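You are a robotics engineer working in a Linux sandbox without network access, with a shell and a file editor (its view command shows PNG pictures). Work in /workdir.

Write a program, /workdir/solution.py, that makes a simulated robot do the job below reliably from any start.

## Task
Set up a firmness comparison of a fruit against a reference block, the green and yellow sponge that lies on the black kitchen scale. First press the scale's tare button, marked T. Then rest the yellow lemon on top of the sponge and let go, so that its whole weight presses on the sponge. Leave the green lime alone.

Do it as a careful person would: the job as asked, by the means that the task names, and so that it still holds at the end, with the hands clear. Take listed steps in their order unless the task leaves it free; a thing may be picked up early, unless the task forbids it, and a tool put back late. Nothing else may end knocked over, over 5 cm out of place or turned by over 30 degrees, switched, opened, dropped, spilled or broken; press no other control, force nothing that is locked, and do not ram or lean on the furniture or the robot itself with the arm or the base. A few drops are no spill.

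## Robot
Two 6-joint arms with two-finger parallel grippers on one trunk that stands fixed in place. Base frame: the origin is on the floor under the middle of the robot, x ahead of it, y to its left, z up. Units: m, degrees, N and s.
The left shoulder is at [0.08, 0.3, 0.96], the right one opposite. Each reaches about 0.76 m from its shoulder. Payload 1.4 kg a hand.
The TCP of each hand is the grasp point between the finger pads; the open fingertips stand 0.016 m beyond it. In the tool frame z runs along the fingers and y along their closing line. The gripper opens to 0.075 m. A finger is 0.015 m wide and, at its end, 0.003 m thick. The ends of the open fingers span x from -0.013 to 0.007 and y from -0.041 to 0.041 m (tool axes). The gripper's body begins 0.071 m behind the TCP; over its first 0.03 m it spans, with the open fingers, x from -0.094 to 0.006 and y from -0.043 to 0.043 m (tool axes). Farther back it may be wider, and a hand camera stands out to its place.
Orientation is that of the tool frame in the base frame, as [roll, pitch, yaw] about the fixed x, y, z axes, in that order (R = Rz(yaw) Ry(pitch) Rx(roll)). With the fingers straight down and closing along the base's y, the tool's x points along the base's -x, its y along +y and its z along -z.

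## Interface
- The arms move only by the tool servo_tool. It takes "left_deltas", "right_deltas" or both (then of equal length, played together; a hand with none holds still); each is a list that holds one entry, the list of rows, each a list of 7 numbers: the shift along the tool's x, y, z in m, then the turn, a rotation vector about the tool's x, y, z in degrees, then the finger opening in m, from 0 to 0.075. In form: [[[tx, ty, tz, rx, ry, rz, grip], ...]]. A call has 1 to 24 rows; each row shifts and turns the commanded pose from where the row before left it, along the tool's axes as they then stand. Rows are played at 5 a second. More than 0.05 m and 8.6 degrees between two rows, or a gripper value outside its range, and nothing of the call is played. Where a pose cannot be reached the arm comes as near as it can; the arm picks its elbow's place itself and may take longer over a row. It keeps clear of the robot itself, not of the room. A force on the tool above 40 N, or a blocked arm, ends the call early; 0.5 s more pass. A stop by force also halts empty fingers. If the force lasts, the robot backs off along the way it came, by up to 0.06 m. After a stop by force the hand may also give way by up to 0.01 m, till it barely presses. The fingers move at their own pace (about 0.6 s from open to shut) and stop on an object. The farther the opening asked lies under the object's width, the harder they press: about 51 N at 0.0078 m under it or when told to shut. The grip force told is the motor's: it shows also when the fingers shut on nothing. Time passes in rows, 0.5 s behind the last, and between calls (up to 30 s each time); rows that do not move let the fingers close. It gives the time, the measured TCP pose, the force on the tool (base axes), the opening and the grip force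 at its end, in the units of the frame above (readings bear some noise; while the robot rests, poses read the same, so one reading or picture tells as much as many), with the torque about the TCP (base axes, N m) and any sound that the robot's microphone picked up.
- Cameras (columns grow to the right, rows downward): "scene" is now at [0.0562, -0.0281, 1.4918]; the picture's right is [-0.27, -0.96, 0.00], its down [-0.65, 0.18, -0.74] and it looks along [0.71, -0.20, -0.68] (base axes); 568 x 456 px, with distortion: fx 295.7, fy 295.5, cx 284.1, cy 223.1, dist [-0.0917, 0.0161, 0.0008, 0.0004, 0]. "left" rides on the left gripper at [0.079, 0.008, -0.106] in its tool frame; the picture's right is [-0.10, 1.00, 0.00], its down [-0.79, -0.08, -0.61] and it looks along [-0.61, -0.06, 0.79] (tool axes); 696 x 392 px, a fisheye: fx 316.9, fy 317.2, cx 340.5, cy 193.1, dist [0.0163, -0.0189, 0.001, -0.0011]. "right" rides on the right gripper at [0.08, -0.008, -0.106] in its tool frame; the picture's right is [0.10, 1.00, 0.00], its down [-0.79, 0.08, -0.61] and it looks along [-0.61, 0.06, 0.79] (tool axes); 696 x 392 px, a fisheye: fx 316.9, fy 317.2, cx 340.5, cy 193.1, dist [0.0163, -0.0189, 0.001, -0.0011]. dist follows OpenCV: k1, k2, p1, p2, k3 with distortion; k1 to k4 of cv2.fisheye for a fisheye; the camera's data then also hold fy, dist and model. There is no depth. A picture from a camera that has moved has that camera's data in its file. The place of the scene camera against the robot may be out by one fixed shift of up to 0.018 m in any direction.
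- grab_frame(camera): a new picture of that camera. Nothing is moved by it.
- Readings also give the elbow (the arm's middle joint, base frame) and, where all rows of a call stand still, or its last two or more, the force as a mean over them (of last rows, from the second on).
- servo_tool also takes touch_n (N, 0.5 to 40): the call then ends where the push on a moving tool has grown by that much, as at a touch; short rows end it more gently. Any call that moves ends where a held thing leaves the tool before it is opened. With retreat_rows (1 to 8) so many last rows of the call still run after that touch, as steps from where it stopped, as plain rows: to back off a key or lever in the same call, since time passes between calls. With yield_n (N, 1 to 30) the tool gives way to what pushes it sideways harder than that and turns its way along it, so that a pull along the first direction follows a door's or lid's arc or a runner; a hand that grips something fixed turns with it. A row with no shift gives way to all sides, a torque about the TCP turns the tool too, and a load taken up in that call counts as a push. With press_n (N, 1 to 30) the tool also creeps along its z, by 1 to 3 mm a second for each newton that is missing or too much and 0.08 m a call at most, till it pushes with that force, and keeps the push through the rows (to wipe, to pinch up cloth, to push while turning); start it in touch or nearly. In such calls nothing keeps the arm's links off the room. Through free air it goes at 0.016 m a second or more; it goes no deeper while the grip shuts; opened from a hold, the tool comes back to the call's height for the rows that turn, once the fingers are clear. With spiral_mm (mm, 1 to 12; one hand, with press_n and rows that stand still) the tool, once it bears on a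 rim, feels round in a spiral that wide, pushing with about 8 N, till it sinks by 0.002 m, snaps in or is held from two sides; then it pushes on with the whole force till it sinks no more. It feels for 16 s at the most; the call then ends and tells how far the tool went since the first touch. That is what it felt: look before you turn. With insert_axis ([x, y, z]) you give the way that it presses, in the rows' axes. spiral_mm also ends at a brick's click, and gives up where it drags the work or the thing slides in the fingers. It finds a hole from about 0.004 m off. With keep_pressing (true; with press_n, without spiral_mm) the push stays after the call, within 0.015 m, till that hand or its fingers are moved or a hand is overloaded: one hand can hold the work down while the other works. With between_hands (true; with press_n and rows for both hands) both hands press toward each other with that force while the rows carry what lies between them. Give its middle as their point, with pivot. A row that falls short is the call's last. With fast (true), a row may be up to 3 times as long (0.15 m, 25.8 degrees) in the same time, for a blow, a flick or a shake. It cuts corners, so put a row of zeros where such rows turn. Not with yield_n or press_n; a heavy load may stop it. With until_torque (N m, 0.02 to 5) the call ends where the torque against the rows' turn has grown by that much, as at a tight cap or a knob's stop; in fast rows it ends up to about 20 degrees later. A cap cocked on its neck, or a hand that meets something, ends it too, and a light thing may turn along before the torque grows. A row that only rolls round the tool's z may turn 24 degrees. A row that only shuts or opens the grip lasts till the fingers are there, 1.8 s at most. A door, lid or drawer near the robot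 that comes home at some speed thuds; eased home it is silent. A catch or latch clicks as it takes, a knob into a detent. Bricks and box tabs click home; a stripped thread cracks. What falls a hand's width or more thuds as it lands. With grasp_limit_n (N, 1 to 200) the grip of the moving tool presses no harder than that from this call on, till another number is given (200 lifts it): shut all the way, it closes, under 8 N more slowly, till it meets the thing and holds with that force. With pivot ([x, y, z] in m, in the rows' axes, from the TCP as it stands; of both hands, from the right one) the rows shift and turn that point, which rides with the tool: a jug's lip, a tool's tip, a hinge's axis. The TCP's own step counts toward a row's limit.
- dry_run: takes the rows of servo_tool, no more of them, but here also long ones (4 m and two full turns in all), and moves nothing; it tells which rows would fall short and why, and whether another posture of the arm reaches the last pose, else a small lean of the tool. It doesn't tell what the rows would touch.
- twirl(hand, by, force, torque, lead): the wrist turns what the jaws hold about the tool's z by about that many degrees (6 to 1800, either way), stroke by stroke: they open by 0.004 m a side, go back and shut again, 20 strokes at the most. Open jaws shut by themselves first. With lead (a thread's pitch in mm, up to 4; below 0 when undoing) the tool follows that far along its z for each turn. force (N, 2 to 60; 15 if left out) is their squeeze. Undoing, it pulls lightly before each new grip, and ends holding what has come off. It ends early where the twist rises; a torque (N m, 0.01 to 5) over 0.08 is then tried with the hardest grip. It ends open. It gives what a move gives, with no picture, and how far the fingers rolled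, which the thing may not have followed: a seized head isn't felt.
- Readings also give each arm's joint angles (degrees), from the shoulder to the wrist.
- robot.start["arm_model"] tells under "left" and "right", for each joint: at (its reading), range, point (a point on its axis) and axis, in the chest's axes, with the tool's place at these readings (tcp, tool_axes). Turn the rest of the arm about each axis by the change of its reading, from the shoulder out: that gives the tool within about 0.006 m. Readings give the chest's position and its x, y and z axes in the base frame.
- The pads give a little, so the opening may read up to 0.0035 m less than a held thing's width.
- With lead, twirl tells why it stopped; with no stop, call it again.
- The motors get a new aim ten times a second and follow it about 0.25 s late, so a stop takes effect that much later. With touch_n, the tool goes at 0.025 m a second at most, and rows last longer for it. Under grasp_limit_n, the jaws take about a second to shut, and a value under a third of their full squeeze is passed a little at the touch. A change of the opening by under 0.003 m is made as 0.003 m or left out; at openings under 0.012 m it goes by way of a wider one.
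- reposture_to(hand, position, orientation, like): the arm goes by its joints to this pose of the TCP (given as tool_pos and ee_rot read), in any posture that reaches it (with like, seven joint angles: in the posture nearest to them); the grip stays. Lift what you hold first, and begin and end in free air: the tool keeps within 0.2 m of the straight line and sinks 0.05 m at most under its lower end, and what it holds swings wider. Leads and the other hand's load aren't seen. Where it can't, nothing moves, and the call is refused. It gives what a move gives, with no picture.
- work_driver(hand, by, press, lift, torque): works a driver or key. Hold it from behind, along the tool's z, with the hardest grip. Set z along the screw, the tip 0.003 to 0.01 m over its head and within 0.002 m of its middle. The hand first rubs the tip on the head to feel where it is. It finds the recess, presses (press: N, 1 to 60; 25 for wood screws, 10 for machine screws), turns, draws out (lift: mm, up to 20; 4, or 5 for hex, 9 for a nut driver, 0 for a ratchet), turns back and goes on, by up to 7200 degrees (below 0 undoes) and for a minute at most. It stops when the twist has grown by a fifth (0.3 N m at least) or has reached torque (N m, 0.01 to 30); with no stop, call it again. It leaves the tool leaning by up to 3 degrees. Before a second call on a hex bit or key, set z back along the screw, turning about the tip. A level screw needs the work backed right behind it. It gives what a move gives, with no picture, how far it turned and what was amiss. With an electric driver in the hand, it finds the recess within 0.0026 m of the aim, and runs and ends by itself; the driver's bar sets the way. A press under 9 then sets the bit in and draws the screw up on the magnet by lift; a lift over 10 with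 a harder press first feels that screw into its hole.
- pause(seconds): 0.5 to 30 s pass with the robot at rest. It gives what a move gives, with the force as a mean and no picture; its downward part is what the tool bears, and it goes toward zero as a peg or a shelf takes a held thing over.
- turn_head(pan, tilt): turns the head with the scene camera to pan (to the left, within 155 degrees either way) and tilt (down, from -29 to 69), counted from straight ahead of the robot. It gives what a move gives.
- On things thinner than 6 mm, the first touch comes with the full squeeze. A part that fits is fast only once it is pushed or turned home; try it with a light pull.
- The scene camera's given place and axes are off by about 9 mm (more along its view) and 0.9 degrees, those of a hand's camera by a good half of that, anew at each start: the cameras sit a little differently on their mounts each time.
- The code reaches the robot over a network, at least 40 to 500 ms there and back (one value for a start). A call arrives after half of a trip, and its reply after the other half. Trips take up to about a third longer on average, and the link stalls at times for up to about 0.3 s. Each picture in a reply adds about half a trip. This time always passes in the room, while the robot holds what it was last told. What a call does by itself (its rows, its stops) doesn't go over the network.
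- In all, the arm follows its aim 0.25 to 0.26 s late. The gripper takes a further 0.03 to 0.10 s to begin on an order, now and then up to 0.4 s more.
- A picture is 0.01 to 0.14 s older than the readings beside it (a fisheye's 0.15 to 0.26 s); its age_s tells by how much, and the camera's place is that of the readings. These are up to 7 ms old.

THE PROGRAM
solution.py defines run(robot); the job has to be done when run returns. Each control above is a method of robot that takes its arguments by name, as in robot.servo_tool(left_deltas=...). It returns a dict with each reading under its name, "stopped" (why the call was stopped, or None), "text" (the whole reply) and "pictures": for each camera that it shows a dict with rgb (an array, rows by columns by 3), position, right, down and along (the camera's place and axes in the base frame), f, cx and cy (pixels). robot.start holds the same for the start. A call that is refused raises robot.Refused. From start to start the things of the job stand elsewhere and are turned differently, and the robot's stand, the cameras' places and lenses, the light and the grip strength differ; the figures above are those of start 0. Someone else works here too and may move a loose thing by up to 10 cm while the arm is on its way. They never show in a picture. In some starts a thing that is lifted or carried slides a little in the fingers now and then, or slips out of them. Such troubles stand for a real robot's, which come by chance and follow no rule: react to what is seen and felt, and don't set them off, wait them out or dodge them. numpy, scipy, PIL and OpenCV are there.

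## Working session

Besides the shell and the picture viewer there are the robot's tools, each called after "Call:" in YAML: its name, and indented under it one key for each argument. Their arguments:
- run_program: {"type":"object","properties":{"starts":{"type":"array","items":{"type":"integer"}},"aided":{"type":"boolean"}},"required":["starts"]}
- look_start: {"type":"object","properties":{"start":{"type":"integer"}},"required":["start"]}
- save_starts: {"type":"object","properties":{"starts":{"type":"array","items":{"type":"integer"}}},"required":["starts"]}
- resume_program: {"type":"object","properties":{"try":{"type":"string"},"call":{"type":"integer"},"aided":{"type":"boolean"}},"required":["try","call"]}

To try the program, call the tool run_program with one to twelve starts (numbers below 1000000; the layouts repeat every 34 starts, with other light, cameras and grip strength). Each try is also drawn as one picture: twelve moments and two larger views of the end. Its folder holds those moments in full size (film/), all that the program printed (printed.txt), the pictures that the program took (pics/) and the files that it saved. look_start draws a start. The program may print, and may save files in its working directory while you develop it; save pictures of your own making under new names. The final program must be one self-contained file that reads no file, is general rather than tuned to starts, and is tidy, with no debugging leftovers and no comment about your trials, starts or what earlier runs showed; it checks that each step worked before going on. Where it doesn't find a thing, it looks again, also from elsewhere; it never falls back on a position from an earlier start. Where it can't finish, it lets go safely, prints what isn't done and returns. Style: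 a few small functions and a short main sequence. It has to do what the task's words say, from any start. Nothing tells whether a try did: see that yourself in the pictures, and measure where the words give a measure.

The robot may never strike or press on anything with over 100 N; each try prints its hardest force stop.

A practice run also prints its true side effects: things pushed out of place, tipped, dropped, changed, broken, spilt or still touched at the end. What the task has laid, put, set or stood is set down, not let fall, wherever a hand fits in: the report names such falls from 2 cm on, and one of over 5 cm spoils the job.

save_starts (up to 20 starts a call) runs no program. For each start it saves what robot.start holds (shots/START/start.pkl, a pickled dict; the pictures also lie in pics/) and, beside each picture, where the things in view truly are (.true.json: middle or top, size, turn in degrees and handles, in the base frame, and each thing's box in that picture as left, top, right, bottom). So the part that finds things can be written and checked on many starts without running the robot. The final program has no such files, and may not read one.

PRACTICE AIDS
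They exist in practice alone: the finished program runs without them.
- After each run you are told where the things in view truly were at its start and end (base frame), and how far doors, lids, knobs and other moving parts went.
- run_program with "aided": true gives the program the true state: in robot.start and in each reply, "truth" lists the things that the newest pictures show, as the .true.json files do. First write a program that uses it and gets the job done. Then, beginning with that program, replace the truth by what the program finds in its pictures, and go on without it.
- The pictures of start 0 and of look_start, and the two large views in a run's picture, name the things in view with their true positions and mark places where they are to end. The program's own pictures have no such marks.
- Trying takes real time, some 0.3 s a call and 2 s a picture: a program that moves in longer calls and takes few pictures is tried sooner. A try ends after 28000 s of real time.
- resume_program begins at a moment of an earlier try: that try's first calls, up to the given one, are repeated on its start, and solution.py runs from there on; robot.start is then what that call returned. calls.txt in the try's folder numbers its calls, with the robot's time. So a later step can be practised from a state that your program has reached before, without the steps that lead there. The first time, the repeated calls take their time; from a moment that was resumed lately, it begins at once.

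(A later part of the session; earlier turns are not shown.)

View /workdir/dev/z.png

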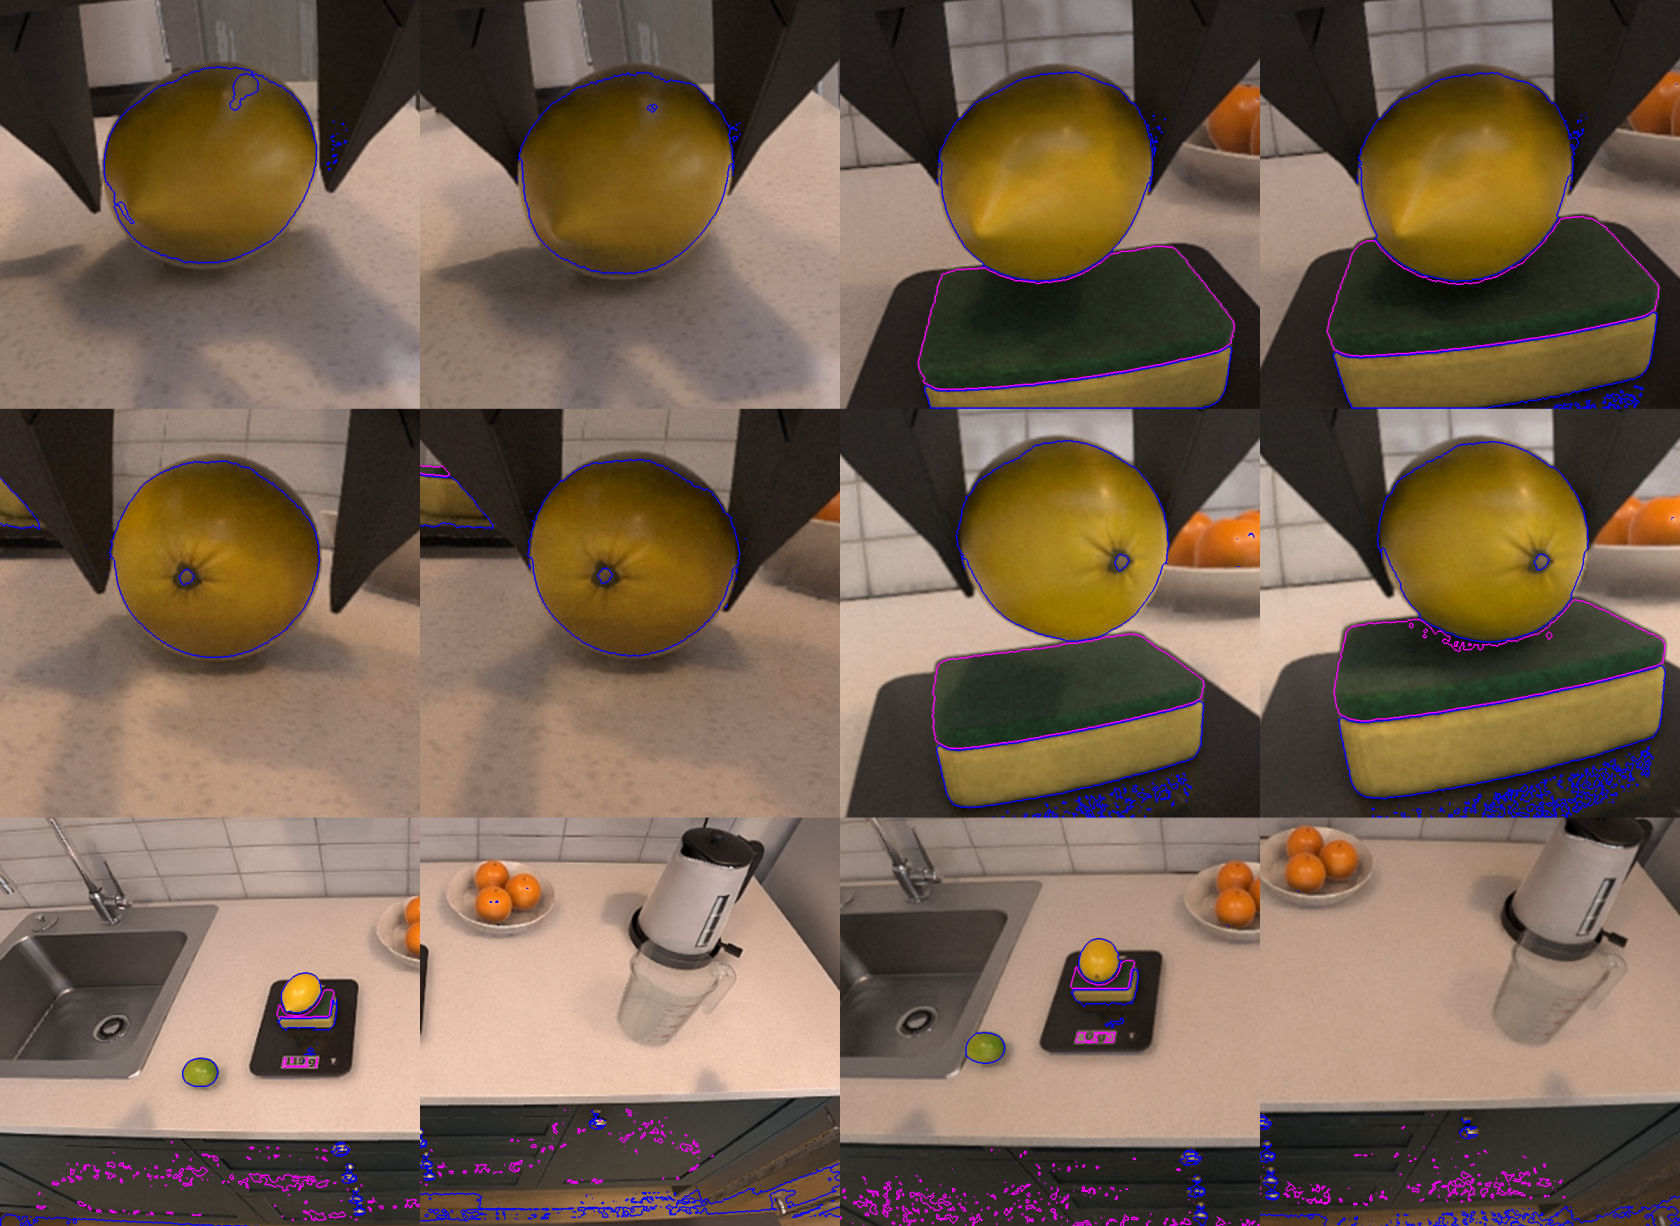

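```bash
cd /workdir && cat dev/sol.py && cat dev/log_wrap.py && cat dev/lib.py && ls runs
```

```text
"""Tare the kitchen scale, then rest the lemon on the sponge that lies on it."""
from collections import namedtuple

import cv2
import numpy as np
from scipy import ndimage
from scipy.optimize import least_squares
from scipy.spatial import ConvexHull
from scipy.spatial.transform import Rotation

Pose = namedtuple("Pose", "pos rot")
UP = np.array([0.0, 0.0, 1.0])


class Trouble(Exception):
    """A step did not work; the job goes on from a fresh look."""


def turn(axes, *angles):
    angles = np.stack(np.broadcast_arrays(*angles), axis=-1)
    matrices = Rotation.from_euler(axes, angles.reshape(-1, len(axes))).as_matrix()
    return matrices.reshape(angles.shape[:-1] + (3, 3))


def placed(points, pose):
    return pose.pos + points @ pose.rot.T


def yaw_of(pose):
    return np.arctan2(pose.rot[1, 0], pose.rot[0, 0])


# Shapes of the things, in m. The scale's origin is the middle of its display, the sponge's the middle of its top.

def slab(half_x, half_y, corner, heights, middle_x=0.0):
    arc = np.linspace(0, np.pi / 2, 5)
    return np.array([[middle_x + sx * (half_x - corner + corner * np.cos(a)), sy * (half_y - corner + corner * np.sin(a)), z]
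                     for sx in (-1, 1) for sy in (-1, 1) for a in arc for z in heights])


def spindle(half_length, radius, tip):
    along, around = np.mgrid[0:np.pi:17j, 0:2 * np.pi:29j].reshape(2, -1)
    ring = radius * np.sin(along)
    return np.vstack([np.c_[half_length * np.cos(along), ring * np.cos(around), ring * np.sin(around)], [tip, 0, 0]])


WORKTOP, SCALE_TOP, SPONGE_TOP, RADIUS = 0.910, 0.928, 0.959, 0.0286
LEMON = spindle(0.0383, RADIUS, 0.046)
DISPLAY = slab(0.012, 0.0302, 0.0, [0.0005])
PLATE = slab(0.110, 0.085, 0.02, [-0.007, -0.001], middle_x=0.087)
BUTTON = np.array([0.001, -0.055, 0.003])
SCOURER = slab(0.030, 0.046, 0.003, [-0.006, 0.0])
FOAM = slab(0.030, 0.046, 0.0, [-0.030, -0.006])


# Seeing

ZOOM = 2
LYING = np.array([0.12, 0.25, 0.003, 0.03, 0.03, 0.5])
NEARBY = np.array([0.02, 0.02, 0.02, 0.07, 0.07, 0.2])


class View:
    """A white-balanced picture with its camera, whose place is corrected by offset."""

    def __init__(self, picture, offset):
        self.eye = picture["position"] + offset
        self.axes = Rotation.from_matrix(np.c_[picture["right"], picture["down"], picture["along"]]).as_matrix()
        self.lens = cv2.fisheye if picture["model"] == "fisheye" else cv2
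        self.focal, self.dist = picture["f"], np.array(picture["dist"], float)
        self.matrix = np.array([[ZOOM * picture["f"], 0, ZOOM * (picture["cx"] + 0.5) - 0.5],
                                [0, ZOOM * picture["fy"], ZOOM * (picture["cy"] + 0.5) - 0.5], [0, 0, 1]])
        rgb = cv2.resize(picture["rgb"].astype(np.float32), None, fx=ZOOM, fy=ZOOM, interpolation=cv2.INTER_CUBIC)
        rgb = cv2.GaussianBlur(rgb, (0, 0), 1.0).clip(1)
        sample = rgb[::7, ::7].reshape(-1, 3)
        level = np.percentile(sample[:, 1], 90)
        plain = sample[(sample.max(axis=1) < 250) & (sample.min(axis=1) > 0.45 * level)]
        red, green, blue = cv2.split(rgb / np.float32(level * np.median(plain / plain[:, 1:2], axis=0)))
        red = np.where(rgb[..., 0] > 250, np.maximum(red, green), red)
        self.grey = (red + green + blue) / 3
        self.hue = green / red
        tint, greenness = np.minimum(red, green) - blue, cv2.GaussianBlur(green - 1.04 * np.maximum(red, blue), (0, 0), 1.2)
        self.saturation = tint / red
        self.yellow = (self.saturation > 0.28) & (tint > 0.055) & (self.hue > 0.7) & (tint > 0.4 * ndimage.maximum_filter(tint, 7))
        self.green = (greenness > 0.008) & (greenness > 0.3 * ndimage.maximum_filter(greenness, 9)) & ~self.yellow

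    def rays(self, pixels):
        flat = self.lens.undistortPoints(np.array(pixels, float).reshape(-1, 1, 2).copy(), self.matrix, self.dist)[:, 0]
        rays = np.c_[flat, np.ones(len(flat))] @ self.axes.T
        return rays / np.linalg.norm(rays, axis=1, keepdims=True)

    def pixels(self, points):
        local = ((points - self.eye) @ self.axes).reshape(-1, 1, 3).copy()
        pixels = self.lens.projectPoints(local, np.zeros(3), np.zeros(3), self.matrix, self.dist)[0]
        return pixels.reshape(points.shape[:-1] + (2,))

    def sample(self, image, points, order=0):
        return ndimage.map_coordinates(image, np.moveaxis(self.pixels(points)[..., ::-1], -1, 0), order=order)

    def outline(self, patch, where=True):
        """Rays through a patch's outline, without what the picture's rim cuts off."""
        contours = cv2.findContours(patch.astype(np.uint8), cv2.RETR_EXTERNAL, cv2.CHAIN_APPROX_NONE)[0]
        pixels = max(contours, key=len, default=np.empty((0, 1, 2), int))[:, 0]
        inner = np.pad((patch & where)[4:-4, 4:-4], 4)
        pixels = pixels[inner[pixels[:, 1], pixels[:, 0]]]
        return self.rays(pixels[::len(pixels) // 100 + 1]) if len(pixels) else np.empty((0, 3))


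def patches(mask, most=25):
    labels = ndimage.label(mask)[0]
    sizes = np.bincount(labels.ravel())[1:]
    return [labels == index + 1 for index in np.argsort(-sizes)[:most] if sizes[index] > 120]


def adjoining(patch, mask):
    """The patches of a mask that touch the given patch."""
    labels = ndimage.label(mask)[0]
    return mask & np.isin(labels, labels[ndimage.maximum_filter(patch, 9)])


def outside(view, rays, points):
    """How many pixels each ray lies outside the silhouette of a convex body."""
    sights = points - view.eye
    frame = np.linalg.svd(sights.mean(axis=0)[None])[2].T
    frame[:, 0] *= np.sign(sights.mean(axis=0) @ frame[:, 0])
    body, probes = (v[:, 1:] / v[:, :1].clip(1e-3) for v in (sights @ frame, rays @ frame))
    edges = ConvexHull(body, qhull_options="QJ").equations
    return (probes @ edges[:, :2].T + edges[:, 2]).max(axis=1) * view.focal


def fit(view, parts, guess, spread):
    """Move a thing until the silhouettes of its parts (outline rays, convex body) match the outlines.

    spread tells how far its place and turn may be from the guess. Returns a score from 0 to 1 and the pose."""
    ray, middle = parts[0][0].mean(axis=0), guess.rot @ parts[0][1].mean(axis=0)
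    weighted = ray / spread[:3] ** 2
    origin = view.eye + ray * (weighted @ (guess.pos + middle - view.eye)) / (weighted @ ray) - middle

    def posed(x):
        return Pose(origin + x[:3], Rotation.from_rotvec(x[3:]).as_matrix() @ guess.rot)

    def misfit(x):
        return np.concatenate([outside(view, rays, placed(body, posed(x))) for rays, body in parts])

    x, prior = np.zeros(6), np.diag(3 / spread)
    for tolerance in np.geomspace(15, 0.7, 14):
        error, *nudged = (misfit(x + step) for step in 1e-4 * np.eye(7, 6, -1))
        slope, weight = (nudged - error).T / 1e-4, 1 / np.hypot(1, error / tolerance)
        x -= np.linalg.lstsq(np.vstack([slope * weight[:, None], prior]), np.r_[error * weight, prior @ x], rcond=None)[0]
    plausible = np.abs(np.r_[posed(x).pos - guess.pos, x[3:]] / spread).max() < 3
    return plausible * np.mean(1 / (1 + (misfit(x) / 1.5) ** 2)), posed(x)


def best_fit(view, candidates, guess, spread, turns):
    """The pose that fits one of the candidates best, tried from several turns; None if none fits."""
    fits = [fit(view, parts, Pose(guess.pos, turn("Z", angle) @ guess.rot), spread)
            for parts in candidates if min(len(rays) for rays, _ in parts) > 20 for angle in turns]
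    score, pose = max(fits, key=lambda found: found[0], default=(0, None))
    return pose if score > 0.58 else None


def find_scale(view, guess, spread):
    """The scale shows as a light display within a dark plate; from nearby the display alone places it."""
    candidates = []
    for dark in view.grey < 0.35, view.grey < 0.48:
        for display in patches(~dark & ~view.yellow, 12):
            candidates.append([(view.outline(display), DISPLAY)])
            if spread is LYING:
                candidates[-1].append((view.outline(adjoining(display, dark)), PLATE))
    return best_fit(view, candidates, guess, spread, np.arange(4 if spread is LYING else 1) * np.pi / 2)


def find_sponge(view, guess, spread):
    """The sponge shows as a yellow band that borders on its green scourer."""
    candidates = []
    for band in patches(adjoining(view.green, view.yellow & (view.hue < 1.1))):
        by_fruit = ndimage.maximum_filter(view.yellow & ~band, 11)
        for top in patches(adjoining(band, view.green), 1):
            candidates.append([(view.outline(band, ~ndimage.maximum_filter(top, 9)), FOAM),
                               (view.outline(top, ~by_fruit), SCOURER)])
    return best_fit(view, candidates, guess, spread, np.arange(4 if spread is LYING else 1) * np.pi / 4)


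def find_lemon(view, guess, spread):
    """The lemon is a strong yellow: less green than a lime and less red than an orange."""
    candidates = [[(view.outline(patch), LEMON)] for patch in patches(view.yellow, 12)
                  if 0.76 < np.median(view.hue[patch]) < 1.03]
    return best_fit(view, candidates, guess, spread, np.arange(8) * np.pi / 4)


def shows_zero(view, scale):
    """Whether the display's first figure is a 0, the only one with a hole over most of its height."""
    x, y = np.mgrid[0.0105:-0.0105:42j, 0.028:-0.028:112j]
    face = view.sample(view.grey, placed(np.stack([x, y, 0 * x + 0.0005], axis=-1), scale), order=1)
    ink = face < np.mean(np.percentile(face, [3, 70]))
    figures = sorted(patches(ink), key=lambda figure: np.nonzero(figure)[1].min())
    if len(figures) != 2:
        return False
    hole = ndimage.binary_fill_holes(figures[0]) & ~figures[0]
    return hole.any(axis=1).sum() > 0.52 * figures[0].any(axis=1).sum()


# The arms

OPEN = 0.075
UPPER_ARM, FOREARM, FOREARM_BEND, WRIST_LINK = 0.264, 0.2522, 0.2402, 0.074
SHOULDER = np.array([0.06, 0.3, 0.96])
WRIST = np.array([-0.044, 0.0, -0.1663])
FORWARD = np.array([[0.0, 0, 1], [0, 1, 0], [-1, 0, 0]])
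LOWEST, HIGHEST = np.radians([[-80, -88, 2, -88, -88, -118], [80, 118, 175, 88, 88, 118]])
PARKED = np.radians([-45, -20, 85, 72, 0, 0])
RAISE = np.radians([0, -20, 0, 0, 0, 0])
SHUT_TIP = np.array([0.003, 0.0, 0.016])
OPEN_TIPS = np.array([[0.006, 0.039, 0.016], [0.006, -0.039, 0.016]])


def hand_rot(heading, lean):
    """Fingers that lean from straight down toward the heading and close along a level line."""
    return turn("ZY", heading, np.pi / 2 - lean) @ FORWARD


def joints_for(side, pos, rot):
    """The joints (swing, shoulder, elbow, wrist pitch, yaw, roll) for tool poses, and the reach to spare in m."""
    x, y, z = np.moveaxis(pos + rot @ WRIST - SHOULDER * [1, side, 1], -1, 0)
    swing = np.arctan2(y, x)
    local = turn("Z", -swing) @ rot @ FORWARD.T
    pitch = np.arctan2(-local[..., 2, 0], local[..., 0, 0])
    yaw = np.arcsin(np.clip(local[..., 1, 0], -1, 1))
    roll = np.arctan2(-local[..., 1, 2], local[..., 1, 1])
    out, up = np.hypot(x, y) - 0.02 - WRIST_LINK * np.cos(pitch), z + WRIST_LINK * np.sin(pitch)
    span = np.hypot(out, up)
    bend = np.arccos(np.clip((span ** 2 - UPPER_ARM ** 2 - FOREARM ** 2) / (2 * UPPER_ARM * FOREARM), -1, 1))
    shoulder = np.arctan2(out, up) - np.arctan2(FOREARM * np.sin(bend), UPPER_ARM + FOREARM * np.cos(bend))
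    elbow = bend + FOREARM_BEND
    joints = np.stack([-side * swing, shoulder, elbow, pitch - shoulder - elbow + np.pi / 2, yaw, roll], axis=-1)
    play = np.minimum(joints - LOWEST, HIGHEST - joints).min(axis=-1)
    return joints, np.minimum(UPPER_ARM + FOREARM - 0.002 - span, 0.2 * play)


def pose_at(side, joints):
    swing, shoulder, elbow, wrist, yaw, roll = joints
    slopes = np.array([shoulder, shoulder + elbow - FOREARM_BEND, shoulder + elbow + wrist])
    links = np.array([UPPER_ARM, FOREARM, WRIST_LINK])
    plane = turn("Z", -side * swing)
    rot = plane @ turn("YZX", slopes[2] - np.pi / 2, yaw, roll) @ FORWARD
    centre = plane @ [0.02 + links @ np.sin(slopes), 0, links @ np.cos(slopes)]
    return Pose(SHOULDER * [1, side, 1] + centre - rot @ WRIST, rot)


class Arm:
    """One arm: aim is the pose it was last told, pose the one it reads."""

    def __init__(self, robot, name, side):
        self.robot, self.name, self.side = robot, name, side
        self.grip, self.lens_shift, self.parked = OPEN, None, False
        self.note(robot.start)
        self.aim = self.pose

    def note(self, reply):
        rot = Rotation.from_euler("xyz", reply[self.name + "_ee_rot"], degrees=True).as_matrix()
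        self.pose, self.width = Pose(np.array(reply[self.name + "_tool_pos"]), rot), reply[self.name + "_width"]
        self.heard = str(reply.get("heard"))

    def play(self, rows, **options):
        for first in range(0, len(rows), 24):
            reply = self.robot.servo_tool(**{self.name + "_deltas": [rows[first:first + 24]]}, **options)
            self.note(reply)
            if reply["stopped"] or np.linalg.norm(self.pose.pos - self.aim.pos) > 0.04 and first + 24 >= len(rows):
                self.aim = self.pose
                raise Trouble(f"the {self.name} arm stopped short: {reply['stopped']}")

    def follow(self, poses, step=0.02):
        if min(joints_for(self.side, *pose)[1] for pose in poses) < -1e-6:
            raise Trouble(f"the {self.name} arm cannot reach far enough")
        rows = []
        for pos, rot in poses:
            shift, spin = pos - self.aim.pos, Rotation.from_matrix(self.aim.rot.T @ rot).as_rotvec()
            count = int(max(np.linalg.norm(shift), np.linalg.norm(spin) / 3) / step) + 1
            for done in np.arange(count) / count:
                axes = self.aim.rot @ Rotation.from_rotvec(spin * done).as_matrix()
                rows.append([*(shift @ axes / count).tolist(), *(np.degrees(spin) / count).tolist(), self.grip])
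            self.aim = Pose(pos, rot)
        self.parked = False
        self.play(rows)

    def shift(self, by, step=0.01):
        self.follow([Pose(self.aim.pos + by, self.aim.rot)], step)

    def bring(self, point, goal):
        """Bring a point of the tool frame to the goal, making up for what the soft joints trail."""
        for _ in range(3):
            error = goal - placed(point, self.pose)
            if np.linalg.norm(error) > 0.002:
                self.shift(error)

    def swing(self, *goals):
        poses, joints = [], joints_for(self.side, *self.aim)[0]
        for goal in goals:
            count = int(np.abs(goal - joints).max() / 0.07) + 2
            poses += [pose_at(self.side, between) for between in np.linspace(joints, goal, count)[1:]]
            joints = goal
        self.follow(poses, 0.045)

    def set_grip(self, *openings, **options):
        self.grip = openings[-1]
        self.play([[0.0] * 6 + [float(opening)] for opening in openings], **options)

    def enter(self, pose):
        """From the parked posture to the pose, coming down on it from high above the worktop."""
        joints = joints_for(self.side, *pose)[0]
        first = self.look() if self.lens_shift is None else None
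< truncated lines 313-362 >
...axis=-1)


class Scene:
    """Where scale, sponge and lemon lie, and how much room the other things leave."""

    def __init__(self, view, scale, sponge, lemon):
        self.scale, self.sponge, self.lemon = scale, sponge, lemon
        cells = CORNER + CELL * np.moveaxis(np.indices((66, 131, 28)), 0, -1)
        edges = ndimage.gaussian_gradient_magnitude(np.log(view.grey + 0.05), 2) > 0.010
        smooth = ndimage.label(~ndimage.maximum_filter(edges, 7))[0]
        beside = view.sample(smooth, cells[..., 0, :][over(cells[..., 0, :], scale, PLATE, 0.06)])
        bare = ndimage.maximum_filter(smooth == np.bincount(beside, beside > 0).argmax(), 7).astype(np.uint8)
        for body in placed(PLATE, scale), placed(SCOURER, sponge), placed(LEMON, lemon):
            outline = cv2.convexHull(view.pixels(np.vstack([body, body * [1, 1, 0] + WORKTOP * UP])).astype(np.int32))
            cv2.polylines(cv2.fillConvexPoly(bare, outline, 1), [outline], True, 1, 20)
        hidden = view.sample(bare, cells) == 0
        worktop = ndimage.binary_closing(np.pad(~hidden[..., 0], 15), np.ones((1, 31)))[15:-15, 15:-15]
        worktop = ndimage.binary_erosion(np.logical_or.accumulate(worktop), iterations=2)
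        solid = np.logical_and.accumulate(hidden, axis=2) & (worktop & hidden[..., :3].all(axis=2))[..., None]
        for pose, body in (scale, PLATE), (sponge, SCOURER):
            solid |= over(cells, pose, body, -CELL / 2) & (cells[..., 2] < pose.pos[2] + CELL / 2)
        free = ndimage.distance_transform_edt(worktop & ~solid[..., 1]) * CELL > 0.065
        self.spots = cells[::3, ::4, 0][free[::3, ::4]] + RADIUS * UP
        solid[..., 0] = True
        self.room = ndimage.distance_transform_edt(~solid) * CELL

    def costs(self, side, points):
        """How awkward it is to work at each point with each heading and lean: for lack of reach or of room."""
        rot = hand_rot(HEADINGS[:, None], LEANS)
        cost = np.zeros((len(points),) + rot.shape[:2])
        for way in np.zeros(3), -STAND_OFF * rot[..., 2], LIFT * UP:
            pos = points[:, None, None] + way + 0 * rot[..., 2]
            spare = joints_for(side, pos, rot)[1]
            balls = pos[..., None, :] + HAND[:, :3] @ rot.swapaxes(-1, -2)
            gap = ndimage.map_coordinates(self.room, np.moveaxis(balls - CORNER, -1, 0) / CELL, order=1, mode="nearest") - HAND[:, 3]
            crowding = (np.clip(1 - gap / (0.008 + 0.6 * HAND[:, 3]), 0, None) ** 2).sum(axis=-1)
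            cost = np.maximum(cost, 4 * crowding + 4 * np.clip(1 - spare / 0.03, 0, None) ** 2 + 100 * (spare < 0.004))
        return cost


def plan_press(scene, arms):
    """The arm and the hand's turn for pressing the tare button."""
    button = placed(BUTTON, scene.scale) + 0.025 * UP
    facing = HEADINGS[:, None] - yaw_of(scene.scale)
    cost = np.stack([scene.costs(arm.side, button[None])[0] for arm in arms])
    cost += (np.sin(facing / 2) / 0.4) ** 2 + ((LEANS - 0.45) / 0.3) ** 2
    arm, heading, lean = np.unravel_index(cost.argmin(), cost.shape)
    if cost.min() > 30:
        raise Trouble("the tare button is out of reach")
    return arms[arm], hand_rot(HEADINGS[heading], LEANS[lean])


def skew_cost(angle):
    """The cost of taking the lemon with its long axis turned by angle from the hand's heading."""
    return (np.sin(angle) / 0.45) ** 2 + 100 * (np.abs(np.sin(angle)) > 0.66)


def plan_move(scene, arms):
    """The arm, its turn at the lemon, where to put the lemon (None for the sponge) and its turn there.

    Where no hand can take the lemon and bring it to the sponge as well, it first goes to a better spot."""
    spots = scene.spots[np.linalg.norm(scene.spots - scene.sponge.pos, axis=1) < 0.3]
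    sites = np.vstack([scene.lemon.pos, scene.sponge.pos + RADIUS * UP, spots])
    cost = np.stack([scene.costs(arm.side, sites) for arm in arms])
    tipping = ((LEANS[:, None] - LEANS) / 0.2) ** 2
    to_sponge = (cost[:, 1].min(axis=1)[:, None] + tipping).min(axis=2)
    regrasp = (cost[:, 2:] + to_sponge[:, None, None]).min(axis=(0, 3))
    onward = (regrasp[:, None] + skew_cost(HEADINGS[:, None] - HEADINGS)).min(axis=2)
    onward += 3 + 3 * np.linalg.norm(spots - scene.lemon.pos, axis=1)[:, None]
    take = cost[:, 0] + skew_cost(HEADINGS - yaw_of(scene.lemon))[:, None] + 0.2 * HEADINGS[:, None] ** 2
    put = cost[:, 1:] + np.vstack([0 * HEADINGS, onward])[..., None] + 0.2 * HEADINGS[:, None] ** 2
    total = take.min(axis=1)[:, :, None] + tipping + put.min(axis=(1, 2))[:, None]
    if total.min() > 50:
        raise Trouble("there is no way to bring the lemon to the sponge")
    arm, take_lean, put_lean = np.unravel_index(total.argmin(), total.shape)
    site, put_heading = np.unravel_index(put[arm, ..., put_lean].argmin(), put.shape[1:3])
    return (arms[arm], hand_rot(HEADINGS[take[arm, :, take_lean].argmin()], LEANS[take_lean]),
            spots[site - 1] if site else None, hand_rot(HEADINGS[put_heading], LEANS[put_lean]))


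# The steps

SQUEEZE = 14
MIDDLE = np.array([0.6, 0.0, 0.0])


def outlooks(robot, arms, offset):
    """Views of the worktop: from the head, turned to and fro, and then from each hand."""
    for pan, tilt in (0, 50), (20, 44), (-20, 44):
        robot.turn_head(pan=pan, tilt=tilt)
        yield View(robot.grab_frame(camera="scene")["pictures"]["scene"], offset)
    for arm in arms:
        arm.enter(Pose(np.array([0.44, 0.18 * arm.side, 1.22]), hand_rot(-0.6 * arm.side, 0.1)))
        view = arm.look()
        arm.park()
        yield view


def survey(robot, arms, offset):
    finders = (find_scale, SCALE_TOP), (find_sponge, SPONGE_TOP), (find_lemon, WORKTOP + RADIUS)
    views, found = [], [None] * 3
    for view in outlooks(robot, arms, offset):
        views.append(view)
        found = [known or find(view, Pose(MIDDLE + level * UP, np.eye(3)), LYING) for known, (find, level) in zip(found, finders)]
        if all(found):
            scale, sponge, lemon = found
            for support, body in (sponge, SCOURER), (scale, PLATE):
                sight = lemon.pos - view.eye
                raised = view.eye + sight * (support.pos[2] + RADIUS - view.eye[2]) / sight[2]
                if over(raised, support, body, -0.006):
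                    return Scene(views[0], scale, sponge, Pose(raised, lemon.rot))
            return Scene(views[0], scale, sponge, lemon)
    raise Trouble("the scale, the sponge or the lemon is nowhere to be seen")


def track(view, find, known):
    """Where a hand camera now shows a thing that should be about where it was."""
    seen = find(view, known, NEARBY)
    if seen is None:
        raise Trouble(f"the {find.__name__[5:]} is not where it was")
    return seen


def press_tare(scene, arms):
    """Press T with the shut fingertips, harder each time, until the display reads 0. Returns the scale's pose."""
    arm, rot = plan_press(scene, arms)
    scale, away = scene.scale, -rot[:, 2] + 0.3 * rot[:, 0]
    arm.enter(Pose(placed(BUTTON, scale) + 0.095 * away - rot @ SHUT_TIP, rot))
    arm.set_grip(0.0, grasp_limit_n=SQUEEZE)
    for height in 0.025, 0.008:
        scale = track(arm.look(), find_scale, scale)
        arm.bring(SHUT_TIP, placed(BUTTON, scale) + height * UP)
    scale = track(arm.look(), find_scale, scale)
    arm.shift(placed(BUTTON, scale) - placed(SHUT_TIP, arm.pose), step=0.003)
    for _ in range(7):
        if "click" not in arm.heard:
            arm.shift(-0.004 * UP, step=0.002)
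    arm.shift((arm.pose.pos - arm.aim.pos)[2] * UP + 0.04 * UP + 0.03 * away)
    view = arm.look()
    scale = track(view, find_scale, scale)
    if not shows_zero(view, scale):
        raise Trouble("the display does not read 0")
    return scale


def in_hand(arm, lemon):
    return Pose((lemon.pos - arm.pose.pos) @ arm.pose.rot, arm.pose.rot.T @ lemon.rot)


def in_room(arm, held):
    return Pose(placed(held.pos, arm.pose), arm.pose.rot @ held.rot)


def grasp(arm, lemon, rot):
    """Close in on the lemon by sight and take it. Returns its pose in the tool frame."""
    arm.enter(Pose(lemon.pos - STAND_OFF * rot[:, 2], rot))
    seen = track(arm.look(), find_lemon, lemon)
    if np.linalg.norm((seen.pos - lemon.pos)[:2]) > 0.035 or abs(np.sin(yaw_of(seen) - yaw_of(lemon))) > 0.4:
        raise Trouble("the lemon has been moved")
    for back in 0.055, 0.025, 0.0:
        arm.bring(np.zeros(3), seen.pos - back * rot[:, 2])
        seen = track(arm.look(), find_lemon, seen)
    if np.linalg.norm(in_hand(arm, seen).pos) > 0.012:
        raise Trouble("the lemon is not between the fingers")
    arm.set_grip(0.0, grasp_limit_n=SQUEEZE)
    arm.set_grip(0.0, 0.0)
    if not holding(arm):
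        raise Trouble("the fingers missed the lemon")
    return in_hand(arm, track(arm.look(), find_lemon, seen))


def holding(arm):
    return arm.grip == 0 and arm.width > 1.4 * RADIUS


def carry(arm, goal):
    """Lift the load, and bring it level to the goal pose."""
    start = Pose(arm.aim.pos * [1, 1, 0] + goal.pos[2] * UP, arm.aim.rot)
    (heading, lean), (last_heading, last_lean) = ((np.arctan2(-r[0, 1], r[1, 1]), np.arcsin(-r[2, 0])) for r in (start.rot, goal.rot))
    way = np.linspace([*start.pos, heading, lean], [*goal.pos, last_heading, last_lean], 8)
    arm.follow([Pose(point[:3], hand_rot(*point[3:])) for point in way], step=0.012)
    if not holding(arm):
        raise Trouble("the lemon slipped out")


def lower_onto_sponge(arm, held, sponge):
    for height in 0.015, 0.005, -0.002:
        view = arm.look()
        held, sponge = in_hand(arm, track(view, find_lemon, in_room(arm, held))), track(view, find_sponge, sponge)
        arm.bring(held.pos, placed((RADIUS + height) * UP, sponge))
    arm.look()


def let_go(arm):
    arm.set_grip(*np.minimum(arm.width + np.array([0.003, 0.003, 0.006, 0.006, 0.01, 0.014, OPEN]), OPEN))
    arm.look()
    arm.shift(-STAND_OFF * arm.aim.rot[:, 2])
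    arm.look()


def move_lemon(scene, arms):
    arm, take, spot, put = plan_move(scene, arms)
    held = grasp(arm, scene.lemon, take)
    source = arm.pose
    height = max(source.pos[2] + 0.04, scene.sponge.pos[2] + RADIUS + 0.035)
    if spot is None:
        carry(arm, Pose((scene.sponge.pos + 0.02 * put[:, 0]) * [1, 1, 0] + height * UP, put))
        lower_onto_sponge(arm, held, scene.sponge)
    else:
        carry(arm, Pose(spot * [1, 1, 0] + height * UP, put))
        arm.bring(np.zeros(3), spot * [1, 1, 0] + (source.pos[2] - scene.lemon.pos[2] + spot[2] + 0.012) * UP)
        arm.play([[0.0] * 7] * 10, press_n=2, insert_axis=(-UP @ arm.aim.rot).tolist())
        arm.look()
    let_go(arm)


def run(robot):
    arms = [Arm(robot, "left", 1), Arm(robot, "right", -1)]
    offset, tared = np.zeros(3), False
    for _ in range(4):
        try:
            for arm in arms:
                arm.park()
                if arm.grip < OPEN:
                    arm.set_grip(OPEN)
            scene = survey(robot, arms, offset)
            if not tared:
                offset = (press_tare(scene, arms).pos - scene.scale.pos) * [1, 1, 0]
                tared = True
            elif scene.lemon.pos[2] > scene.sponge.pos[2] + RADIUS / 2:
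                print("Done: the scale is tared and the lemon rests on the sponge.")
                return
            else:
                move_lemon(scene, arms)
        except Trouble as trouble:
            print(f"Looking afresh: {trouble}.")
    print("Not done.")


# ---- development only ----
_run = run
def run(robot):
    import pickle, traceback
    log = [('start', {}, robot.start)]
    out = open('trace.txt', 'w')
    def say(*a): print(len(log) - 1, *a, file=out)
    mm = lambda v: (np.asarray(v) * 1000).round(1)
    class Tap:
        start = robot.start
        Refused = robot.Refused
        def __getattr__(self, name):
            def call(**k):
                r = getattr(robot, name)(**k)
                log.append((name, k, r))
                if r.get('stopped'): print('   [stopped]', len(log) - 1, r.get('t'), r['stopped']); say('STOPPED', r['stopped'])
                extra = [l for l in r['text'].split('\n') if not l.startswith(('t:', 'left', 'right', 'chest', 'head', 'taken', 'stopped'))]
                if extra: say('   [text]', r.get('t'), extra)
                return r
            return call
    np.set_printoptions(precision=4, suppress=True, linewidth=200)
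    G = globals()
    def hl(R): return round(np.degrees(np.arctan2(-R[0, 1], R[1, 1]))), round(np.degrees(np.arcsin(-R[2, 0])))
    def show(x):
        if isinstance(x, Pose): return f"{mm(x.pos)} {Rotation.from_matrix(x.rot).as_euler('xyz', degrees=True).round(0)}"
        if isinstance(x, Arm): return x.name
        if isinstance(x, tuple): return ' '.join(map(show, x))
        if isinstance(x, np.ndarray): return str(hl(x) if x.shape == (3, 3) else mm(x))
        return str(x)
    scores = []
    def wrap(name):
        f = G[name]
        def g(*a, **k):
            scores.clear(); r = f(*a, **k); say(name, show(r), '%.2f' % max(scores) if scores else ''); return r
        g.__name__ = name; G[name] = g
    _fit = G['fit']
    def fit2(*a):
        r = _fit(*a); scores.append(r[0]); return r
    G['fit'] = fit2
    for n in 'find_scale find_sponge find_lemon shows_zero plan_press plan_move lens_shift in_hand'.split():
        if n in G: wrap(n)
    _play = Arm.play
    def play(self, rows, **k):
        try: _play(self, rows, **k)
        finally:
            r = log[-1][2]
            say('  ', self.name, 't', r['t'], 'pos', mm(self.pose.pos), 'lag', mm(self.pose.pos - self.aim.pos), 'F', r[self.name + '_contact_force'], 'w', self.width, r[self.name + '_gripper_force'])
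    Arm.play = play
    try:
        _run(Tap())
    except Exception:
        traceback.print_exc(file=out); raise
    finally:
        out.close(); pickle.dump(log, open('log.pkl', 'wb'))
import sys;sys.path.insert(0,'/workdir/dev')
import sol
from sol import *
import pickle,glob
np.set_printoptions(precision=3,suppress=True,linewidth=200)
def load(run): return pickle.load(open(glob.glob(f'/workdir/runs/{run}/log.pkl')[0],'rb'))
def pic(L,i): return list(L[i][2]['pictures'].values())[0]
def big(P): return cv2.resize(P['rgb'][:,:,::-1],None,fx=2,fy=2,interpolation=cv2.INTER_CUBIC)
def edges(v,im):
    im[v.yellow^ndimage.binary_erosion(v.yellow,iterations=2)]=(255,0,0);im[v.green^ndimage.binary_erosion(v.green,iterations=2)]=(255,0,255);return im
def draw(im,v,pts,col=(0,0,255)):
    cv2.polylines(im,[cv2.convexHull((v.pixels(pts)*8).astype(np.int32))],True,col,1,cv2.LINE_AA,3)
def grid(ims,cols,sc=1,out='/workdir/dev/z.png'):
    while len(ims)%cols: ims.append(ims[0]*0)
    cv2.imwrite(out,cv2.resize(np.vstack([np.hstack(ims[i:i+cols]) for i in range(0,len(ims),cols)]),None,fx=sc,fy=sc,interpolation=cv2.INTER_AREA))
003_start0
004_start0
004_start17
004_start22
004_start24
004_start26
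004_start27
004_start3
004_start31
004_start33
004_start5
004_start7
004_start9
005_start17
005_start33
006_start33
006_start9
```

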